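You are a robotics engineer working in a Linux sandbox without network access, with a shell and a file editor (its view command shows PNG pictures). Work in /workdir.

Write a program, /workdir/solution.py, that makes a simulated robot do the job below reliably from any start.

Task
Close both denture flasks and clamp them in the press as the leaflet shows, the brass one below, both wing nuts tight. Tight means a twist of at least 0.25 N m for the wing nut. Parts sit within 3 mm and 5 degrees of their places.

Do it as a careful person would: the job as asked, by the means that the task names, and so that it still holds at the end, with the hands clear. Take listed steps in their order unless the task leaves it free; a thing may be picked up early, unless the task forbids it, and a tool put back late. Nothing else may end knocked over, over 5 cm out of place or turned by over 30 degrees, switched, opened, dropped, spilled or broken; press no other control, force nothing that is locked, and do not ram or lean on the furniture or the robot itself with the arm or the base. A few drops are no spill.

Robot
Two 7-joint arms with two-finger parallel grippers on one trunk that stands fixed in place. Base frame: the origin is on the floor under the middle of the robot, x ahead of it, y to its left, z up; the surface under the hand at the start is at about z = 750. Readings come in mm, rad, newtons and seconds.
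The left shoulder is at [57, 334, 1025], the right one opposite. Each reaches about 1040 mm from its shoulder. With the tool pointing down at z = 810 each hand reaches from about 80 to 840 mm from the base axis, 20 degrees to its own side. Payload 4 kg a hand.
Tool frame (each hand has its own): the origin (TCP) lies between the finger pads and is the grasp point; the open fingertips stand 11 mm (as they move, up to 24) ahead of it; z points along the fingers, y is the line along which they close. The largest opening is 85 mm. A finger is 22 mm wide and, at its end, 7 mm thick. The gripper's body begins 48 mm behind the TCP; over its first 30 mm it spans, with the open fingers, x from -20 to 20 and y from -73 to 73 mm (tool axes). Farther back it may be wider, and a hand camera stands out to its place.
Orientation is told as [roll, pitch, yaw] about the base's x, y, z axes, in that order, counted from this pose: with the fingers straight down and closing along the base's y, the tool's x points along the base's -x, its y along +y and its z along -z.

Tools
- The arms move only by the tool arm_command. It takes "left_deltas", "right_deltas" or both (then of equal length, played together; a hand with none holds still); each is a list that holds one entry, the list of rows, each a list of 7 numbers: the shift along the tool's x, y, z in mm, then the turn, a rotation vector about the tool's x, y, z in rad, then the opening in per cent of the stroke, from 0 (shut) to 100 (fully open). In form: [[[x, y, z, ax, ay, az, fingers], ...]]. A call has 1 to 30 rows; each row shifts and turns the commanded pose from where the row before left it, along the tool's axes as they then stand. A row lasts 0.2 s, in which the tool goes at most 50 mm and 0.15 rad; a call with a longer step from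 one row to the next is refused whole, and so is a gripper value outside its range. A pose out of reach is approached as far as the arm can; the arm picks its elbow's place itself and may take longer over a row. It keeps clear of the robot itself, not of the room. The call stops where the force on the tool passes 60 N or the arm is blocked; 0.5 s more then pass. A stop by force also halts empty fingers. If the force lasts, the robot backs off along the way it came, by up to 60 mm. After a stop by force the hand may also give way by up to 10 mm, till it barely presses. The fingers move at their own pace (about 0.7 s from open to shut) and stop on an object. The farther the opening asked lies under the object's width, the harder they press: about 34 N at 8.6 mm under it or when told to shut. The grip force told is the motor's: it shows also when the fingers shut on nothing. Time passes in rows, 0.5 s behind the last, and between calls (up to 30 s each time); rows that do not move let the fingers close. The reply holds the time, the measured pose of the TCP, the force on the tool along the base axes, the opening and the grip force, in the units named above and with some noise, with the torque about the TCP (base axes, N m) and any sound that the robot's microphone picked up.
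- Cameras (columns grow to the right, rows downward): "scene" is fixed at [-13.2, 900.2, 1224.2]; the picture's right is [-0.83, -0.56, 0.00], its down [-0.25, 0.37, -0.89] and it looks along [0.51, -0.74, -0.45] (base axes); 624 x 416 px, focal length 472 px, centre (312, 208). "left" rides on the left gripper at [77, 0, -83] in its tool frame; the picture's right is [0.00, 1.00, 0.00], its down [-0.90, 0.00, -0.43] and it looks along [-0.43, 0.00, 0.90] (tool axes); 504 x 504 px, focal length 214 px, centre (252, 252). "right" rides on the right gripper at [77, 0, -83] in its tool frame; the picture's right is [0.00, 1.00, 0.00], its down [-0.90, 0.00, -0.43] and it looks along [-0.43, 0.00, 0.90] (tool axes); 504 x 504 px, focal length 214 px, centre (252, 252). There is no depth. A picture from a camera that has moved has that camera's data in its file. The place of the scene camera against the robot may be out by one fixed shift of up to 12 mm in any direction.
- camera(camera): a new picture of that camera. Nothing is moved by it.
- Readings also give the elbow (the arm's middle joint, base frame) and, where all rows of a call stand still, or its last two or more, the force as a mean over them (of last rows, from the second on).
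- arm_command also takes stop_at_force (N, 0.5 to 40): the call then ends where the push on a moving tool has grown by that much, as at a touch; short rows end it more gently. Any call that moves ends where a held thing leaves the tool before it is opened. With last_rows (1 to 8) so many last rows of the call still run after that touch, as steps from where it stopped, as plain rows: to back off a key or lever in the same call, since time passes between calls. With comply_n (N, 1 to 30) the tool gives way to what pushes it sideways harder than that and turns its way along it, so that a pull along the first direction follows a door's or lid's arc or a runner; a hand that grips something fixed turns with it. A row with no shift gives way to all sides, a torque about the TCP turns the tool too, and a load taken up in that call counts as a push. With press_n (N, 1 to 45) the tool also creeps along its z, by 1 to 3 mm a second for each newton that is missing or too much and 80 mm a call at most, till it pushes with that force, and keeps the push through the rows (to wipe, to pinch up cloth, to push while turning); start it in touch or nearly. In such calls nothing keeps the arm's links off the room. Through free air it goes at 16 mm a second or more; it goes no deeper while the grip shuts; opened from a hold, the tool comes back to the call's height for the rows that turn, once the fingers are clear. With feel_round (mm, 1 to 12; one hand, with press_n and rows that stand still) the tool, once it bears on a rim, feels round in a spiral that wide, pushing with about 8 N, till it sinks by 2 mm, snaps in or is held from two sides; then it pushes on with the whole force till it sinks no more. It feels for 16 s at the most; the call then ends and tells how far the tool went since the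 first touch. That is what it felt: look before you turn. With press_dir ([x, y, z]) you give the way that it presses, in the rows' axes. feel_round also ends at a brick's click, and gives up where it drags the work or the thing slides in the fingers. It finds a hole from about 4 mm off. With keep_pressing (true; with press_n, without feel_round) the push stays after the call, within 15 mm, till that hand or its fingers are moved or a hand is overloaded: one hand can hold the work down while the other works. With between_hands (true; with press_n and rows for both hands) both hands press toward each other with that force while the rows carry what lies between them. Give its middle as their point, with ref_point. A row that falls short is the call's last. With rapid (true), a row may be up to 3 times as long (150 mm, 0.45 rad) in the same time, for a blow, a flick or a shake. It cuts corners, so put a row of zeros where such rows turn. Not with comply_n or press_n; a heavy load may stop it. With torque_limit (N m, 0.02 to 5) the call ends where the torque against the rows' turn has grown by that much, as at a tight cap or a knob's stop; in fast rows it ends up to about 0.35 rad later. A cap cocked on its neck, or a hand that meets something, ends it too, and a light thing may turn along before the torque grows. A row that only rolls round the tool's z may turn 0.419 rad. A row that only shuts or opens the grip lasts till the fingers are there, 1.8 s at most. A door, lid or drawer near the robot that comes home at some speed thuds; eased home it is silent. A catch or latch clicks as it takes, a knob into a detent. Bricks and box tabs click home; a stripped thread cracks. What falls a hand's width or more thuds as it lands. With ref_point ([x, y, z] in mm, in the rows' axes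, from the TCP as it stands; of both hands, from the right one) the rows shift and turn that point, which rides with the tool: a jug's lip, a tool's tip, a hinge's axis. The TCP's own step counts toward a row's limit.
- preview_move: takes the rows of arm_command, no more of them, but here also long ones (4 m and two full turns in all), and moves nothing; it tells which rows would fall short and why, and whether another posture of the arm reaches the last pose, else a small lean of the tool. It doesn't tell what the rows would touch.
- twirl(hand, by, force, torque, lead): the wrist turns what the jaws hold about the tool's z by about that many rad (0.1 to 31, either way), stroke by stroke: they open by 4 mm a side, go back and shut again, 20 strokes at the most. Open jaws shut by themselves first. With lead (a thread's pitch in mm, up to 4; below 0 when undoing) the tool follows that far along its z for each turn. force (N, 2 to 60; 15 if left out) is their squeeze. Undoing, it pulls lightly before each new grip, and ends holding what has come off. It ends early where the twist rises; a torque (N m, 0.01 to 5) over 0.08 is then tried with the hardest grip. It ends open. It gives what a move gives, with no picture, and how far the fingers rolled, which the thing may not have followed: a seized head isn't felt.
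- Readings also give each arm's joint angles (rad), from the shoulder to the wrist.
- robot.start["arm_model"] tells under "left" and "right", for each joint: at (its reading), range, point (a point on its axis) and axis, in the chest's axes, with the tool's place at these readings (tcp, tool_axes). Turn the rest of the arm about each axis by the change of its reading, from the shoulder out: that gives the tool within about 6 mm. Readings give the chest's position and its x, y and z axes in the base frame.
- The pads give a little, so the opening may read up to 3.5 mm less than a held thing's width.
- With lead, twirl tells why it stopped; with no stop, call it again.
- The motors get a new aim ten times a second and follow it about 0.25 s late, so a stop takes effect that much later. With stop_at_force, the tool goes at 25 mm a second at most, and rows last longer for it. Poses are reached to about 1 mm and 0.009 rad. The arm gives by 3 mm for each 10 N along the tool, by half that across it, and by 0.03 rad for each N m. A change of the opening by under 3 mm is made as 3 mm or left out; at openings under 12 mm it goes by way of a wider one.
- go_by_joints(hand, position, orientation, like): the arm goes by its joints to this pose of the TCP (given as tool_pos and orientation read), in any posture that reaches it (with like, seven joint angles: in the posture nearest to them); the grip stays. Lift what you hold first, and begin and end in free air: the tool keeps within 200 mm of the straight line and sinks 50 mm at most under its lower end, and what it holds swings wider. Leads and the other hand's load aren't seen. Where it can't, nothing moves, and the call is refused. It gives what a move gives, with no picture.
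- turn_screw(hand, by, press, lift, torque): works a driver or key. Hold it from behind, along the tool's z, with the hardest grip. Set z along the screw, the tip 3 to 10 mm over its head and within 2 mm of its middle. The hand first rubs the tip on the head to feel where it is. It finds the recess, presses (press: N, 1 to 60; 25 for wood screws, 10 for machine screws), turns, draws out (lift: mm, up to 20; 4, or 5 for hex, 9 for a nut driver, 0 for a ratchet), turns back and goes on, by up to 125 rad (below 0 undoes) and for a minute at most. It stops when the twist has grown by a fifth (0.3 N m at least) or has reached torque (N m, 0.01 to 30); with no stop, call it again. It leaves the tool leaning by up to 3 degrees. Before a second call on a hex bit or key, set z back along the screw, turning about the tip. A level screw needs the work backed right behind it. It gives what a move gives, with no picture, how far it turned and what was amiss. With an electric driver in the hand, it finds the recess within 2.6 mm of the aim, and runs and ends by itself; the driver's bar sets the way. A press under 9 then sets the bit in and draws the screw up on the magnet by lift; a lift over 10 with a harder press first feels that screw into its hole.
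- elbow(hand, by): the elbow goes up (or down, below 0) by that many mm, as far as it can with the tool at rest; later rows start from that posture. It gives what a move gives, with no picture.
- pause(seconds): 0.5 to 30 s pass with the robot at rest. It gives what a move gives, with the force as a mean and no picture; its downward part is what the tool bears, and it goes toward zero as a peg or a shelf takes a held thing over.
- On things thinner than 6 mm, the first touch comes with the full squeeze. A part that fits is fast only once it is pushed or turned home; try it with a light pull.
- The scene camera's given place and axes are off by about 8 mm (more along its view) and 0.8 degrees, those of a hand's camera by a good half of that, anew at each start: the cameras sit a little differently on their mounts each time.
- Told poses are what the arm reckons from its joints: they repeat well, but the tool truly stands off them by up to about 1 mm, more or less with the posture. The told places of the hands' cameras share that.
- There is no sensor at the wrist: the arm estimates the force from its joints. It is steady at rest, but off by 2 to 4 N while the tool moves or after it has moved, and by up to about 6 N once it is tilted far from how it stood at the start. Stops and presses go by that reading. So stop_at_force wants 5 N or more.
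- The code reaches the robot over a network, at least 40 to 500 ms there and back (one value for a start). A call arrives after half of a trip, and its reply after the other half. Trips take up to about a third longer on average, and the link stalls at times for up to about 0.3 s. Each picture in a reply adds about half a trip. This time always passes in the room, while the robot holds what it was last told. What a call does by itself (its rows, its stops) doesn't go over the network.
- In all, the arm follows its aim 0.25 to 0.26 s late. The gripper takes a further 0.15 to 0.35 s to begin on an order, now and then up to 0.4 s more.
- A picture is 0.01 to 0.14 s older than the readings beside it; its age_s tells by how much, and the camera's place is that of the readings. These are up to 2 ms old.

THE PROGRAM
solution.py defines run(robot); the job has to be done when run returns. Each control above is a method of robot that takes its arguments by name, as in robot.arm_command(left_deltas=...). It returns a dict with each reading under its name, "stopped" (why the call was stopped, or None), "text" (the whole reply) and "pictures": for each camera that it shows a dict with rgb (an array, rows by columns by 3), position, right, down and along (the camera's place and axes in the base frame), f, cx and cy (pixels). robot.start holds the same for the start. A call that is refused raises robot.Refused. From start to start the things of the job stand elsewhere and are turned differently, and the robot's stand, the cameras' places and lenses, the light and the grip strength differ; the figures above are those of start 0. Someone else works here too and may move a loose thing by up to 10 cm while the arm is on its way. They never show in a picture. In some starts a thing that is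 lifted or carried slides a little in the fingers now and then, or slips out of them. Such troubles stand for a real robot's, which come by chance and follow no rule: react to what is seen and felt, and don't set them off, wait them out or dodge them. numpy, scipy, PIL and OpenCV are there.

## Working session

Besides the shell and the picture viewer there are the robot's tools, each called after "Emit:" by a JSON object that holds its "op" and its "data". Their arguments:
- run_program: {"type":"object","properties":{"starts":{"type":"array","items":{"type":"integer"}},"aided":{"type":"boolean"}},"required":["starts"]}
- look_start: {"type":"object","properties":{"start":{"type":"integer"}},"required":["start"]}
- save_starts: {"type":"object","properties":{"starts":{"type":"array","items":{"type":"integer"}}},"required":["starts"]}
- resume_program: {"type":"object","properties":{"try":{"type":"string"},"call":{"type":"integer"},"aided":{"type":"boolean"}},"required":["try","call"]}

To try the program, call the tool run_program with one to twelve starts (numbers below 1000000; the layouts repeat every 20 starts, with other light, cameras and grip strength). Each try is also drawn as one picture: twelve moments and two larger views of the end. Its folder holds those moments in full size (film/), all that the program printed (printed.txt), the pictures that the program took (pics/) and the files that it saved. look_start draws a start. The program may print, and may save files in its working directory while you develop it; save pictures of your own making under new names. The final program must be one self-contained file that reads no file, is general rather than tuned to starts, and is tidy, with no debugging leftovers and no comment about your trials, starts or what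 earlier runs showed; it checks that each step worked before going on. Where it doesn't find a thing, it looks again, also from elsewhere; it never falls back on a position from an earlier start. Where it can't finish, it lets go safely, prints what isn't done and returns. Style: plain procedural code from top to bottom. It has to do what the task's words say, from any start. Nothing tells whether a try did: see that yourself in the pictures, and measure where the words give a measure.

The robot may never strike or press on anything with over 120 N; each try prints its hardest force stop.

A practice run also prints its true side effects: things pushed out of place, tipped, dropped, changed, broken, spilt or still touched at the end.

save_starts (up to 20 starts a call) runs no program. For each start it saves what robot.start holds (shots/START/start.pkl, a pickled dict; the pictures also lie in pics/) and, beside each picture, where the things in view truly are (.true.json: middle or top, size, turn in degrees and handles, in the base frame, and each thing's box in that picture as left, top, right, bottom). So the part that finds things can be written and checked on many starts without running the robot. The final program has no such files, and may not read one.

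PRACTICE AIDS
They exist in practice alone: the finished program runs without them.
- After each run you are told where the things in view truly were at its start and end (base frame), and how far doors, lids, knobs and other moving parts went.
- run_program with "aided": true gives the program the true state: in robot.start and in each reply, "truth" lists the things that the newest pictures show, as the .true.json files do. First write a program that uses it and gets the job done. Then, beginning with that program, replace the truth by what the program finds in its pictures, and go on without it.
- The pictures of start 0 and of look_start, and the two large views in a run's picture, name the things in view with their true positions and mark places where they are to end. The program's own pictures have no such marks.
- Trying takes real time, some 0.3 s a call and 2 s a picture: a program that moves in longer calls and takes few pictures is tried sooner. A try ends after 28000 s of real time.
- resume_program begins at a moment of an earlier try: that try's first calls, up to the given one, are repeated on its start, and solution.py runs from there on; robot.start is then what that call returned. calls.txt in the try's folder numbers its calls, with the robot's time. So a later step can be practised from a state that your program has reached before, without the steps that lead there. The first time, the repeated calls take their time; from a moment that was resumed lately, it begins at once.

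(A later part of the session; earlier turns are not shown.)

```bash
cd /workdir; ls; ls src dev; wc -l src/*.py; cat src/1_*.py src/2_*.py
```

```text
data
dev
pics
runs
shots
solution.py
src
start0
tru.py
view
dev:
base0.py
base1.py
build.sh
collect.py
ed.py
harness.py
kin.py
mont.py
plan.py
resume.py
rv.py
scores.py
stock.py
survey_only.py
t1.py
t2.py
t3.py
t4.py
t5.py
t6.py
t7.py
vt.py

src:
1_geometry.py
2_vision.py
3_motion.py
4_looking.py
5_planning.py
6_handling.py
7_job.py
  259 src/1_geometry.py
  377 src/2_vision.py
  281 src/3_motion.py
  197 src/4_looking.py
  182 src/5_planning.py
  293 src/6_handling.py
   94 src/7_job.py
 1683 total
"""Close both denture flasks and clamp them in the press.

The leaflet's order: brass bottom, ring and lid, alloy bottom, ring and lid, the bar, two springs,
two wing nuts. Things are found by fitting their outlines to the hand cameras' pictures.
Lengths are in mm, angles in rad. A frame is a 4 x 4 matrix in the base frame.
"""
import contextlib
import functools
import itertools
import math

import cv2
import numpy as np
from numpy.linalg import inv, norm
from scipy.linalg import block_diag
from scipy.spatial.transform import Rotation

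PI = math.pi
HALVES = (0, PI)
TABLE = 750.0
POSTS, POST_HEIGHT, BASE_HEIGHT = (-66.0, 66.0), 186.0, 16.0
HEIGHT = {"bottom": 24.0, "ring": 28.0, "lid": 10.0, "bar": 12.0, "spring": 22.0, "nut": 26.0}
FLASK, SMALL = ("bottom", "ring", "lid"), ("spring", "nut")


# ---------------------------------------------------------------- frames

def shift(x=0.0, y=0.0, z=0.0):
    frame = np.eye(4)
    frame[:3, 3] = x, y, z
    return frame


def turn(x=0.0, y=0.0, z=0.0):
    frame = np.eye(4)
    frame[:3, :3] = cv2.Rodrigues(np.array([x, y, z], float))[0]
    return frame


def about(point, motion):
    """The motion, made about this point instead of the origin."""
    return shift(*point) @ motion @ shift(*-np.asarray(point, float))


def apply(frame, points):
    return np.asarray(points, float) @ frame[:3, :3].T + frame[:3, 3]


def rotation_vector(frame):
    return Rotation.from_matrix(frame[:3, :3]).as_rotvec()


def yaw_of(frame):
    return math.atan2(frame[1, 0], frame[0, 0])


def tilt_of(frame):
    return math.acos(np.clip(frame[2, 2], -1, 1))


def wrap(angle, period=2 * PI):
    return (angle + period / 2) % period - period / 2


def unit(angle):
    return np.stack([np.cos(angle), np.sin(angle)], -1)


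# ---------------------------------------------------------------- shapes
# A shape is a set of convex prisms. It has their faces (to tell what is hidden or would be
# touched), points along their edges (to match with pictures) and its upright cylinders.

FACES = 26
SIDEWAYS = turn(x=PI / 2)
EDGEWAYS = SIDEWAYS @ turn(y=PI / 2)


def prism(corners, low, high, frame=np.eye(4), sharp=True, edges=True):
    return dict(corners=np.array(corners, float), low=low, high=high, frame=frame,
                sharp=sharp, edges=edges, solid=True)


def block(x0, x1, y0, y1, low, high):
    return prism([(x0, y0), (x1, y0), (x1, y1), (x0, y1)], low, high)


def plate(half_x, half_y, radius, high):
    corners = [np.sign(unit(quarter + PI / 4)) * (half_x - radius, half_y - radius) + radius * unit(quarter + a)
               for quarter in np.arange(4) * PI / 2 for a in np.linspace(0, PI / 2, 6)]
    return prism(corners, 0, high, sharp=False)


def cylinder(radius, low, high, x=0.0, y=0.0):
    part = prism((x, y) + radius * unit(np.arange(24) * PI / 12), low, high, sharp=False)
    return dict(part, circle=(x, y, radius))


def rim(radius, z, x=0.0, y=0.0):
    """A circle that shows as an edge but bounds no prism: the mouth of a bore."""
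    return dict(cylinder(radius, z, z, x, y), solid=False)


def along_line(start, end, spacing):
    count = max(1, round(norm(end - start) / spacing))
    points = start + np.outer((np.arange(count) + 0.5) / count, end - start)
    return points, np.tile((end - start) / norm(end - start), (count, 1))


def prism_faces(part):
    corners = part["corners"]
    sides = np.roll(corners, -1, 0) - corners
    out = np.c_[sides[:, 1], -sides[:, 0]] / norm(sides, axis=1)[:, None]
    out *= np.sign(((corners - corners.mean(0)) * out).sum(1))[:, None]
    faces = np.r_[np.c_[out, np.zeros(len(out)), -(out * corners).sum(1)],
                  [[0, 0, -1, part["low"]], [0, 0, 1, -part["high"]]]]
    return (faces @ inv(part["frame"]))[np.arange(FACES) % len(faces)]


def prism_edges(part, spacing):
    """Points on the prism's edges, the edges' directions, and points just outside its sides."""
    if "circle" in part:
        x, y, radius = part["circle"]
        angles = np.linspace(0, 2 * PI, max(12, round(2 * PI * radius / spacing)), endpoint=False)
        flat, heading = (x, y) + radius * unit(angles), unit(angles + PI / 2)
    else:
        lines = [along_line(a, b, spacing) for a, b in zip(part["corners"], np.roll(part["corners"], -1, 0))]
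        flat, heading = (np.concatenate(column) for column in zip(*lines))
    levels = sorted({part["low"], part["high"]})
    points = [np.c_[flat, np.full(len(flat), z)] for z in levels]
    headings = [np.c_[heading, np.zeros(len(flat))] for _ in levels]
    for corner in part["corners"] if part["sharp"] else []:
        point, direction = along_line(np.r_[corner, part["low"]], np.r_[corner, part["high"]], spacing)
        points.append(point)
        headings.append(direction)
    points, headings = np.concatenate(points), np.concatenate(headings)
    away = points - np.r_[part["corners"].mean(0), 0]
    away[:, 2] = 0
    away -= headings * (away * headings).sum(1)[:, None]
    outside = points + 0.8 * away / norm(away, axis=1)[:, None]
    outside[:, 2] = np.clip(outside[:, 2], part["low"] + 0.3, part["high"] - 0.3)
    return apply(part["frame"], points), headings @ part["frame"][:3, :3].T, apply(part["frame"], outside)


def distance_to(faces, points):
    """How far each point lies outside the prisms; below 0 inside."""
    return (faces[..., :3] @ points.T + faces[..., 3:]).max(1).min(0)


def make_shape(parts, spacing, probes=((0, 0, 0),)):
    faces = np.array([prism_faces(part) for part in parts if part["solid"]])
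    points, headings = [], []
    for part in parts:
        if part["edges"]:
            point, heading, outside = prism_edges(part, spacing)
            free = (distance_to(faces, outside) > 0) | (part["low"] == part["high"])
            points.append(point[free])
            headings.append(heading[free])
    points = np.concatenate(points)
    middle = (points.min(0) + points.max(0)) / 2
    rounds = [(*part["circle"], part["low"], part["high"])
              for part in parts if "circle" in part and part["high"] - part["low"] > 12]
    return dict(faces=faces, points=points, headings=np.concatenate(headings), rounds=rounds, spacing=spacing,
                middle=middle, radius=norm(points - middle, axis=1).max(), probes=np.array(probes, float))


def pins(foot):
    return [dict(cylinder(2.5, foot, foot + 6, 0, y), edges=False) for y in (-53, 53)]


def flask_shape(kind):
    high = HEIGHT[kind]
    parts = [block(-9, 9, side * 42, side * 62, 0, high) for side in (-1, 1)] + pins(high)
    if kind == "ring":
        parts += [dict(cylinder(44, 0, high), solid=False), rim(40, high), rim(40, 0)]
        parts += [prism([44 * unit(a), 44 * unit(a + PI / 8), 40.5 * unit(a + PI / 8), 40.5 * unit(a)], 0, high,
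                        edges=False) for a in np.arange(16) * PI / 8]
    else:
        parts.append(cylinder(43.5, 0, high))
    if kind == "bottom":
        parts.append(rim(38.7, high))
        parts.append(prism([(-27, 23), (-22, -10), (-10, -25), (10, -25), (22, -10), (27, 23)], high, 39, edges=False))
    probes = [(x, y, high) for x in (-5, 5) for y in (-58, -47, 47, 58)]
    probes += [(*(41.5 * unit(a)), high) for a in np.arange(16) * PI / 8]
    return make_shape(parts, 2.5, probes)


def hand_tip(gap):
    """How far the fingertips stand ahead of the TCP at this opening."""
    return math.sqrt(57.15 ** 2 - (gap / 2 - 5.7) ** 2) - 32.73


@functools.lru_cache(None)
def hand_shape(gap):
    inner, tip = gap / 2, hand_tip(gap)
    knuckle_y, knuckle_z = np.interp(gap, (20, 85), (66, 73)), np.interp(gap, (20, 85), (-68, -88))
    parts = [block(-20, 20, -40, 40, -100, -48), cylinder(39, -140, -80), cylinder(45, -330, -140),
             block(-56, -30, -16, 16, -124, -80), block(36, 82, -46, 46, -182, -138),
             prism([(36, -128), (36, -116), (68, -102), (72, -114)], -10, 10, SIDEWAYS),
             prism([(64, -91), (88, -80), (99, -103), (75, -115)], -16, 16, SIDEWAYS)]
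    for side in (-1, 1):
        linkage = [(inner, tip - 39), (inner + 13, tip - 39), (inner + 33, tip - 46), (knuckle_y, knuckle_z),
                   (knuckle_y - 5, knuckle_z - 9), (7, -85), (7, -72)]
        parts += [block(-11, 11, side * inner, side * (inner + 7), tip - 38, tip),
                  block(-8, 8, side * inner, side * (inner + 13), tip - 44, tip - 6),
                  prism(np.array(linkage) * (side, 1), -19, 19, EDGEWAYS)]
    return make_shape(parts, 5)


@functools.lru_cache(None)
def hand_cloud(gap):
    """Points all over the hand's surface."""
    shape = hand_shape(gap)
    across = np.mgrid[-60:101:6, -78:79:6].reshape(2, -1).T
    layers = [np.c_[across, np.full(len(across), z)] for z in np.arange(-330, 25, 6.0)]
    return np.concatenate([shape["points"]] + [layer[abs(distance_to(shape["faces"], layer) + 3) < 3] for layer in layers])


WING = np.array([(8, 3), (10.5, 3.3), (23.5, 10.5), (24.2, 22), (22, 25), (16, 25.4), (8, 14.5)])
GUM = np.array([(x, y, 28) for x in range(-12, 13, 3) for y in np.arange(-30, -11, 1.5)])    # round the front teeth
PAGE = shift(y=3, z=4) @ turn(x=1.11)
SHAPES = {
    "bottom": flask_shape("bottom"),
    "ring": flask_shape("ring"),
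    "lid": flask_shape("lid"),
    "bar": make_shape([block(-80, 80, -20, 20, 0, 12)] + [rim(6.2, 12, x) for x in POSTS], 2.5,
                      [(x, y, 12) for x in np.linspace(-75, 75, 7) for y in (-14, 14)]),
    "spring": make_shape([cylinder(10.2, 0, 22), rim(5.8, 22), rim(5.8, 0)], 1.5,
                         [(*(7 * unit(a)), z) for a in np.arange(4) * PI / 2 for z in (6, 16)]),
    "nut": make_shape([cylinder(10.5, 0, 14), rim(5, 14), rim(5, 0)]
                      + [prism(WING * (side, 1), -2.5, 2.5, SIDEWAYS, sharp=False) for side in (-1, 1)], 1.5,
                      [(x, 0, 18) for x in (-20, -15, 15, 20)] + [(0, y, 14) for y in (-8, 8)]),
    "press": make_shape([dict(plate(82, 64, 23, BASE_HEIGHT), low=2)] + pins(BASE_HEIGHT)
                        + [dict(cylinder(4.75, BASE_HEIGHT, POST_HEIGHT - 0.7, x), edges=False) for x in POSTS]
                        + [rim(4.15, POST_HEIGHT, x) for x in POSTS], 3,
                        [(x, y, BASE_HEIGHT) for x in (-72, -55, 55, 72) for y in (-50, -25, 25, 50)]),
    "pins": make_shape([cylinder(2.9, 0, 0, 0, y) for y in (-53, 53)], 0.8),
    "holes": make_shape([cylinder(5.1, 0, 0, 0, y) for y in (-53, 53)], 0.8),
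    "board": make_shape([plate(140, 160, 14, 8)], 8),
    "peg": make_shape([cylinder(4.5, 8, 20)], 3),
    "ridge": make_shape([block(-25, 25, -4, 4, 8, 16)], 3),
    "leaflet": make_shape([prism([(-210, 0), (210, 0), (210, 292), (-210, 292)], -1, 0, PAGE, sharp=False)], 8),
}


def lowest_point(kind, frame):
    return apply(frame, SHAPES[kind]["points"])[:, 2].min()


def middle_of(kind, frame):
    return apply(frame, SHAPES[kind]["middle"])


def flipped(kind, frame):
    """The frame of a flask part with the same outline, but the other way up."""
    return frame @ about((0, 0, HEIGHT[kind] / 2), turn(y=PI))


def is_upside_down(kind, frame):
    return kind in FLASK and frame[2, 2] < 0


# ---------------------------------------------------------------- pictures

MOUNT = {"left": np.eye(4), "right": np.eye(4)}    # each camera's true frame within its given frame
TABLE_TINT = {"left": 0, "right": 0}                # the table's colour in each camera
CAMERA_PRISM = 6                                    # the camera's own housing in hand_shape


def make_view(hand, picture, tool, gap):
    """A picture with its camera, its tint (red, yellow, brightness), gradients and edges by direction."""
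    given = np.eye(4)
    given[:3] = np.array([picture[key] for key in ("right", "down", "along", "position")], float).T
    rgb = np.asarray(picture["rgb"], np.float32)
    red, green, blue = cv2.split(np.log(cv2.GaussianBlur(rgb, (0, 0), 0.8) + 6))
    smooth = cv2.GaussianBlur(np.sqrt(rgb + 4), (0, 0), 0.7)
    gx, gy = cv2.Sobel(smooth, -1, 1, 0, scale=1 / 8), cv2.Sobel(smooth, -1, 0, 1, scale=1 / 8)
    energy = (gx ** 2 + gy ** 2).sum(2)
    noise = 2.5 * math.sqrt(np.median(energy[:len(energy) // 2])) + 0.04
    edges = []
    for nx, ny in unit(np.arange(8) * PI / 8).tolist():
        across = ((gx * nx + gy * ny) ** 2).sum(2)
        clarity = (4 * across - 3 * energy).clip(0) / (across + 2 * noise ** 2)
        edges.append((255 * cv2.GaussianBlur(clarity, (0, 0), 1.3)).astype(np.uint8))
    return dict(hand=hand, given=given, tool=tool, gap=gap, f=picture["f"], size=np.array(rgb.shape[1::-1]),
                centre=np.array([picture["cx"], picture["cy"]]) - 0.5, gx=gx, gy=gy, noise=noise,
                tint=np.dstack([red - green, green - blue, green]), edges=np.array(edges),
                fingers=np.delete(hand_shape(gap)["faces"], CAMERA_PRISM, 0) @ inv(tool))


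def camera_of(view):
    return view["given"] @ MOUNT[view["hand"]]


def project(view, points):
    """These points' pixels and depths."""
    local = apply(inv(camera_of(view)), points)
    depth = np.maximum(local[..., 2:], 1)
    return view["centre"] + view["f"] * local[..., :2] / depth, depth


def edge_normals(view, pixels, headings):
    """The normals in the picture of edges that run along these directions."""
    direction = headings @ camera_of(view)[:3, :3]
    run = direction[:, :2] - (pixels - view["centre"]) / view["f"] * direction[:, 2:]
    return run[:, ::-1] * (1, -1) / (norm(run, axis=1, keepdims=True) + 1e-6)


def direction_of(normals, count):
    return np.round(np.arctan2(normals[:, 1], normals[:, 0]) * count / PI).astype(int) % count


def in_picture(view, pixels):
    return (pixels > 4).all(-1) & (pixels < view["size"] - 5).all(-1)


def sample(image, pixels):
    """The image at these pixels (a table of them), 0 outside it."""
    return cv2.remap(image, pixels.astype(np.float32), None, cv2.INTER_LINEAR)


def hidden(faces, points, eye, margin):
    """Which points lie behind these prisms, grown by the margin, as seen from the eye."""
    start = faces[..., :3] @ points.T + faces[..., 3:] - margin
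    change = faces[..., :3] @ (eye - points).T
    crossing = -start / np.where(np.abs(change) < 1e-9, 1e-9, change)
    enter = np.where(change <= -1e-9, crossing, 0).max(1).clip(0)
    leave = np.where(change > -1e-9, crossing, 1).min(1).clip(None, 1)
    return (enter < leave).any(0)


def visible_edges(view, shape, frame, others):
    """The shape's edge points and directions (in its own frame) that this view shows."""
< truncated lines 385-407 >
...:
            keep &= ~hidden(solid["faces"] @ inv(other["frame"]), world, eye, -0.4)
    return points[keep], headings[keep]


def edge_offsets(view, pixels, normals, width):
    """For each point: how far along its normal the picture has an edge, and how clearly (0 to 1)."""
    steps = np.arange(-math.ceil(2 * width + 2), math.ceil(2 * width + 2) + 0.1, 0.5)
    line = pixels[:, None] + steps[:, None] * normals[:, None]
    gx, gy = sample(view["gx"], line), sample(view["gy"], line)
    nx, ny = normals[:, 0, None, None], normals[:, 1, None, None]
    across, sideways = ((gx * nx + gy * ny) ** 2).sum(2), ((gx * ny - gy * nx) ** 2).sum(2)
    size = np.sqrt(across)
    before, here, after = size[:, :-2], size[:, 1:-1], size[:, 2:]
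    place = steps[1:-1] + 0.25 * (after - before) / np.maximum(2 * here - before - after, 1e-6)
    clarity = (across - 3 * sideways).clip(0)[:, 1:-1] / (across[:, 1:-1] + view["noise"] ** 2)
    clarity *= (here >= before) & (here > after)
    nearness = np.exp(-0.5 * (place.clip(-99, 99) / width) ** 2)
    weight = clarity * nearness * np.sqrt(here)
    return (weight * place).sum(1) / (weight.sum(1) + 1e-9), (clarity * nearness).max(1)


def freedom(*spreads, axes=np.eye(4)):
    """How far a fit may move a frame, along and then about these axes, as a stiffness."""
    rotation = np.kron(np.eye(2), axes[:3, :3])
    return rotation @ np.diag(1 / np.square(spreads)) @ rotation.T


LOOSE = freedom(20, 20, 5, 0.2, 0.2, 0.3)
LEVEL = freedom(20, 20, 0.02, 1e-4, 1e-4, 0.3)
FIXED = freedom(0.02, 0.02, 0.02, 1e-4, 1e-4, 1e-4)


def fit(kind, frame, views, others, prior, widths=(6, 4, 2, 1.2), calibrate=False):
    """Move the frame till the shape's edges lie on those in the views; with calibrate, the camera too.

    Returns the frame and a score: the share of its visible edges that the views bear out.
    """
    shape, count = SHAPES[kind], 12 if calibrate else 6
    stiffness = block_diag(prior, freedom(5, 5, 5, 0.01, 0.01, 0.01))[:count, :count]
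    moved = np.zeros(count)
    for stage, width in enumerate(widths):
        if stage % 2 == 0:
            edges = [visible_edges(view, shape, frame, others) for view in views]
        for _ in range(4):
            matrix, vector = stiffness.copy(), -stiffness @ moved
            clear, total = np.zeros(4), np.full(4, 2.5)
            middle = apply(frame, shape["middle"])
            for view, (points, headings) in zip(views, edges):
                if len(points) == 0:
                    continue
                camera, world = camera_of(view), apply(frame, points)
                pixels, depth = project(view, world)
                normals = edge_normals(view, pixels, headings @ frame[:3, :3].T)
                offsets, clarity = edge_offsets(view, pixels, normals, width)
                slope = np.c_[view["f"] * normals, -(normals * (pixels - view["centre"])).sum(1)] / depth
                rows = np.c_[slope @ camera[:3, :3].T, np.cross(world - middle, slope @ camera[:3, :3].T),
                             -slope, -np.cross(apply(inv(camera), world), slope)][:, :count]
                weighted = rows.T * clarity / width ** 2
                matrix += weighted @ rows
                vector += weighted @ offsets
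                direction = direction_of(normals, 4)
                clear, total = clear + np.bincount(direction, clarity, 4), total + np.bincount(direction, minlength=4)
            step = np.linalg.solve(matrix, vector)
            moved += step
            frame = shift(*step[:3]) @ about(middle, turn(*step[3:6])) @ frame
            if calibrate:
                MOUNT[views[0]["hand"]] = MOUNT[views[0]["hand"]] @ shift(*step[6:9]) @ turn(*step[9:])
    if kind == "nut":           # one long edge must not pass for it
        return frame, np.sqrt(clear / total).mean() ** 2
    return frame, clear.sum() / total.sum()


def scan(kind, frames, offsets, views, others):
    """For each frame, the offset at which the shape's edges meet the most edges: scores and frames."""
    results = []
    for frame in frames:
        total, count = np.zeros(len(offsets)), np.full(len(offsets), 10.0)
        for view in views:
            points, headings = visible_edges(view, SHAPES[kind], frame, others)
            world, headings = apply(frame, points[::2]), headings[::2] @ frame[:3, :3].T
            normals = edge_normals(view, project(view, world)[0], headings)
            direction = direction_of(normals, 8)
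            pixels = project(view, world + offsets[:, None])[0]
            inside = in_picture(view, pixels)
            column, row = np.moveaxis(np.round(pixels * inside[..., None]).astype(int), -1, 0)
            total += (view["edges"][direction, row, column] * inside).sum(1)
            count += inside.sum(1)
        best = np.argmax(total / count)
        results.append((total[best] / count[best], shift(*offsets[best]) @ frame))
    return sorted(results, key=lambda result: -result[0])


def match(kind, frames, offsets, views, others, prior, tries=4):
    """Scan, then fit the most promising frames. Returns the best as fit does."""
    widths = (3, 2, 1.5, 1.2) if kind in SMALL else (6, 4, 2, 1.2)
    fits = [fit(kind, frame, views, others, prior, widths)
            for _, frame in scan(kind, frames, offsets, views, others)[:tries]]
    return max(fits, key=lambda result: result[1])


def offset_grid(reach, step, heights=(0,)):
    line = np.arange(-reach, reach + 0.1, step)
    return np.array([(x, y, z) for x in line for y in line for z in heights], float)


def nearest_views(views, point, count):
    """The views that show this point best: near, and clear of the picture's border and the fingers."""
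    def badness(view):
        (column, row), depth = project(view, np.asarray(point, float))
        margin = min(column, view["size"][0] - column, row, 0.62 * view["size"][1] - row) * depth[0] / view["f"]
        return norm(camera_of(view)[:3, 3] - point) + 4 * max(0, 70 - margin)
    ranked = sorted(views, key=badness)[:count]
    return [view for view in ranked if badness(view) < badness(ranked[0]) + 250]


def has_colour(tint, colour):
    red, yellow = tint[..., 0], tint[..., 1]
    return {"brass": yellow > 0.17, "pink": (red > 0.2) & (yellow < 0.08), "blue": red + yellow < -0.45,
            "grey": (red + yellow > -0.45) & (yellow < 0.1) & (red < 0.1), "table": abs(red + yellow) < 0.07}[colour]


def colour_share(views, points, colour):
    tints = np.concatenate([sample(view["tint"], project(view, points[None])[0])[0] - TABLE_TINT[view["hand"]]
                            for view in views])
    return has_colour(tints, colour).mean()


# ---------------------------------------------------------------- finding things

CELL = 2.0
GRID = np.dstack(np.meshgrid(np.arange(100, 1000, CELL), np.arange(-760, 760, CELL), indexing="ij"))


def from_above(view, height, others=()):
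    """The view's tint laid out on the grid at this height, and how much each cell of it counts."""
    free = np.ones(view["size"][::-1], np.float32)
    clouds = [apply(thing["frame"], SHAPES[thing["kind"]]["points"]) for thing in others if thing["kind"] != "board"]
    for cloud in clouds + [apply(view["tool"], hand_shape(view["gap"])["points"])]:
        pixels, depth = project(view, cloud)
        if (depth > 20).any():
            cv2.fillConvexPoly(free, cv2.convexHull(pixels[depth[:, 0] > 20].astype(np.int32)), 0)
    free = cv2.erode(free, np.ones((9, 9)), borderValue=0)
    points, eye = np.dstack([GRID, np.full(GRID.shape[:2], height)]), camera_of(view)[:3, 3]
    pixels, depth = project(view, points)
    weight = sample(free, pixels) * (depth[..., 0] > 30) * ((eye[2] - height) / norm(points - eye, axis=2)) ** 12
    pixels = pixels.clip(0, view["size"] - 1)
    return sample(view["tint"], pixels) - TABLE_TINT[view["hand"]], weight


def learn_table_tint(hand, views):
    """The table is the commonest of the warm colours."""
    middle = (abs(GRID[..., 0] - 530) < 180) & (abs(GRID[..., 1] - 80) < 520)
    TABLE_TINT[hand] = 0
    tints = np.concatenate([tint[middle & (weight > 0.05)]
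                            for tint, weight in (from_above(view, TABLE) for view in views)])
    ranked = tints[np.argsort(tints[:, 0] + tints[:, 1])]
    TABLE_TINT[hand] = np.median(ranked[int(0.72 * len(ranked)):int(0.9 * len(ranked))], 0)


def table_extent(views):
    """The lowest and highest x and y at which the views show the table."""
    total, weights = 0, 1e-4
    for view in views:
        tint, weight = from_above(view, TABLE)
        total, weights = total + weight * has_colour(tint, "table"), weights + weight
    cells = GRID[cv2.morphologyEx(np.uint8(total / weights > 0.5), cv2.MORPH_OPEN, np.ones((15, 15))) > 0]
    return np.percentile(cells, (0.2, 99.8), 0)


def evidence(kind, tint, seen):
    """How much each cell looks like the middle of such a thing."""
    if kind in ("press", "bar", "spring"):
        size = {"press": 45, "bar": 22, "spring": 7}[kind] / CELL
        mask = np.float32(has_colour(tint, "brass" if kind == "spring" else "blue") & seen)
        return cv2.GaussianBlur(mask, (0, 0), size) - cv2.GaussianBlur(mask, (0, 0), 2.5 * size)
    gx, gy = (cv2.Sobel(tint * np.float32([2, 2, 1]), -1, dx, 1 - dx, scale=1 / 8) for dx in (0, 1))
    xx, xy, yy = (gx * gx).sum(2) * seen, (gx * gy).sum(2) * seen, (gy * gy).sum(2) * seen
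    scale = xx + yy + (0.08 if kind == "nut" else 0.04) ** 2
    straight, slanted, energy = (xx - yy) / scale, 2 * xy / scale, (xx + yy) / scale
    if kind == "nut":
        straight, slanted, energy = (cv2.GaussianBlur(a, (0, 0), 10 / CELL) for a in (straight, slanted, energy))
        return energy - np.hypot(straight, slanted)
    x, y = np.mgrid[-54:55:CELL, -54:55:CELL]
    band, angle = np.exp(-0.5 * ((np.hypot(x, y) - 43) / 3) ** 2), 2 * np.arctan2(y, x)
    return sum(cv2.filter2D(a, -1, band * wave(angle) / band.sum()) for a, wave in ((straight, np.cos), (slanted, np.sin)))


def likely_spots(kind, views, others, region, count):
    """The places within the region, best first, where the views show something like this kind."""
    total, weights = 0, 0.002
    for view in views:
        tint, weight = from_above(view, TABLE + (25 if kind in FLASK else 15), others)
        total, weights = total + weight * evidence(kind, tint, (weight > 0) & region), weights + weight
    likeness, spots = total / weights * region, []
    least = max(0.12, 0.45 * likeness.max())
    for _ in range(count):
        best = np.unravel_index(np.argmax(likeness), likeness.shape)
        if likeness[best] > least:
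            spots.append(GRID[best])
        likeness[norm(GRID - GRID[best], axis=2) < (30 if kind in SMALL else 60)] = 0
    return spots


def resting_frames(kind):
    """The ways such a thing can lie on the table, about the origin."""
    if kind in ("press", "board", "leaflet"):
        return [turn(z=a - PI / 2) for a in (np.arange(-0.9, 0.91, 0.15) if kind == "press" else np.arange(-0.4, 0.41, 0.05))]
    yaws = [turn(z=a) for a in np.arange(24) * PI / 12]
    if kind == "spring":
        frames = [np.eye(4)] + [yaw @ SIDEWAYS for yaw in yaws[:12]]
    elif kind == "nut":
        frames = yaws[:12] + [yaw @ turn(x=tip) for yaw in yaws for tip in (PI / 2, 2.16)]
    else:
        frames = [turn(z=a) for a in np.arange(18) * PI / 18]
    return [shift(*-middle_of(kind, frame)[:2], -lowest_point(kind, frame)) @ frame for frame in frames]


def shows_holes(kind, frame, views, others):
    """Whether a flask part's ears show their holes instead of their pins."""
    top, prior = frame @ shift(z=HEIGHT[kind]), freedom(0.3, 0.3, 0.3, 0.001, 0.001, 0.005)
    holes, pins = (fit(marks, top, views, others, prior, (1.2,))[1] for marks in ("holes", "pins"))
    return holes > pins + (0.03 if kind == "bottom" else 0.15)


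def locate(kind, spot, views, others, again=True):
    """The best frame for such a thing near this spot, and its score."""
    views = nearest_views(views, (*spot, TABLE + 15), 4 if kind in ("press", "board", "leaflet") else 3)
    frames = [shift(*spot, TABLE) @ frame for frame in resting_frames(kind)]
    if kind in ("press", "board", "leaflet"):
        offsets = offset_grid(28, 4) if kind == "press" else offset_grid(114, 6)
        return match(kind, frames, offsets, views, others, LEVEL)
    if kind in SMALL:
        frame, score = match(kind, frames, offset_grid(14, 2, (0, 8)), views, others, freedom(6, 6, 0.1, 0.1, 0.1, 0.2), 8)
        middle = middle_of(kind, frame)[:2]
        if again and norm(middle - spot) > 10:
            return max((frame, score), locate(kind, middle, views, others, False), key=lambda result: result[1])
        return frame, score
    heights = (0, 6, 12, 20) if kind == "bottom" else (0, 6, 12)
    offsets = offset_grid(32, 4, heights) if kind == "bar" else offset_grid(12, 3, heights)
    frame, score = match(kind, frames, offsets, views, others, LOOSE)
    if kind in FLASK and shows_holes(kind, frame, views, others):
        return fit(kind, flipped(kind, frame), views, others, LOOSE)
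    if kind == "bottom":
        frame = max(frame, frame @ turn(z=PI), key=lambda way: colour_share(views, apply(way, GUM), "pink"))
    return frame, score


def colour_of(kind, frame, views):
    """The colour of such a thing at this frame; None if the views show no colour that it can have."""
    views = nearest_views(views, frame[:3, 3], 2)
    gum = max(colour_share(views, apply(frame @ turn(z=half), GUM), "pink") for half in HALVES)
    if is_upside_down(kind, frame):
        frame = flipped(kind, frame)
    elif kind in FLASK and (gum > 0.12) != (kind == "bottom"):
        return None
    probes = apply(frame, SHAPES[kind]["probes"])
    if kind in FLASK and colour_share(views, probes, "brass") > 0.25:
        return "brass"
    colour = {"press": "blue", "bar": "blue", "spring": "brass"}.get(kind, "grey")
    return colour if colour_share(views, probes, colour) > 0.5 else None


def doubt(seen):
    """The flask parts have one outline: a kind that would have to float or be sunk to fit it is less likely."""
    kind = seen["kind"]
    return abs(apply(seen["frame"], (0, 0, HEIGHT.get(kind, 0) / 2))[2] - HEIGHT.get(kind, 0) / 2 - TABLE - 4) / 100 - seen["score"]


def recognise(kinds, spots, views, others):
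    """What lies at these spots, if it is of one of these kinds: sightings, the surest first."""
    sightings = []
    for spot in spots:
        fits = [(kind, *locate(kind, spot, views, others)) for kind in kinds]
        fits = [dict(kind=kind, colour=colour_of(kind, frame, views), frame=frame, score=score)
                for kind, frame, score in fits]
        sightings += sorted((seen for seen in fits if seen["colour"]), key=doubt)[:1]
    return sorted(sightings, key=lambda seen: -seen["score"])


def detect(kinds, views, others, region):
    return recognise(kinds, likely_spots(kinds[0], views, others, region, 8 if kinds == FLASK else 5), views, others)
```

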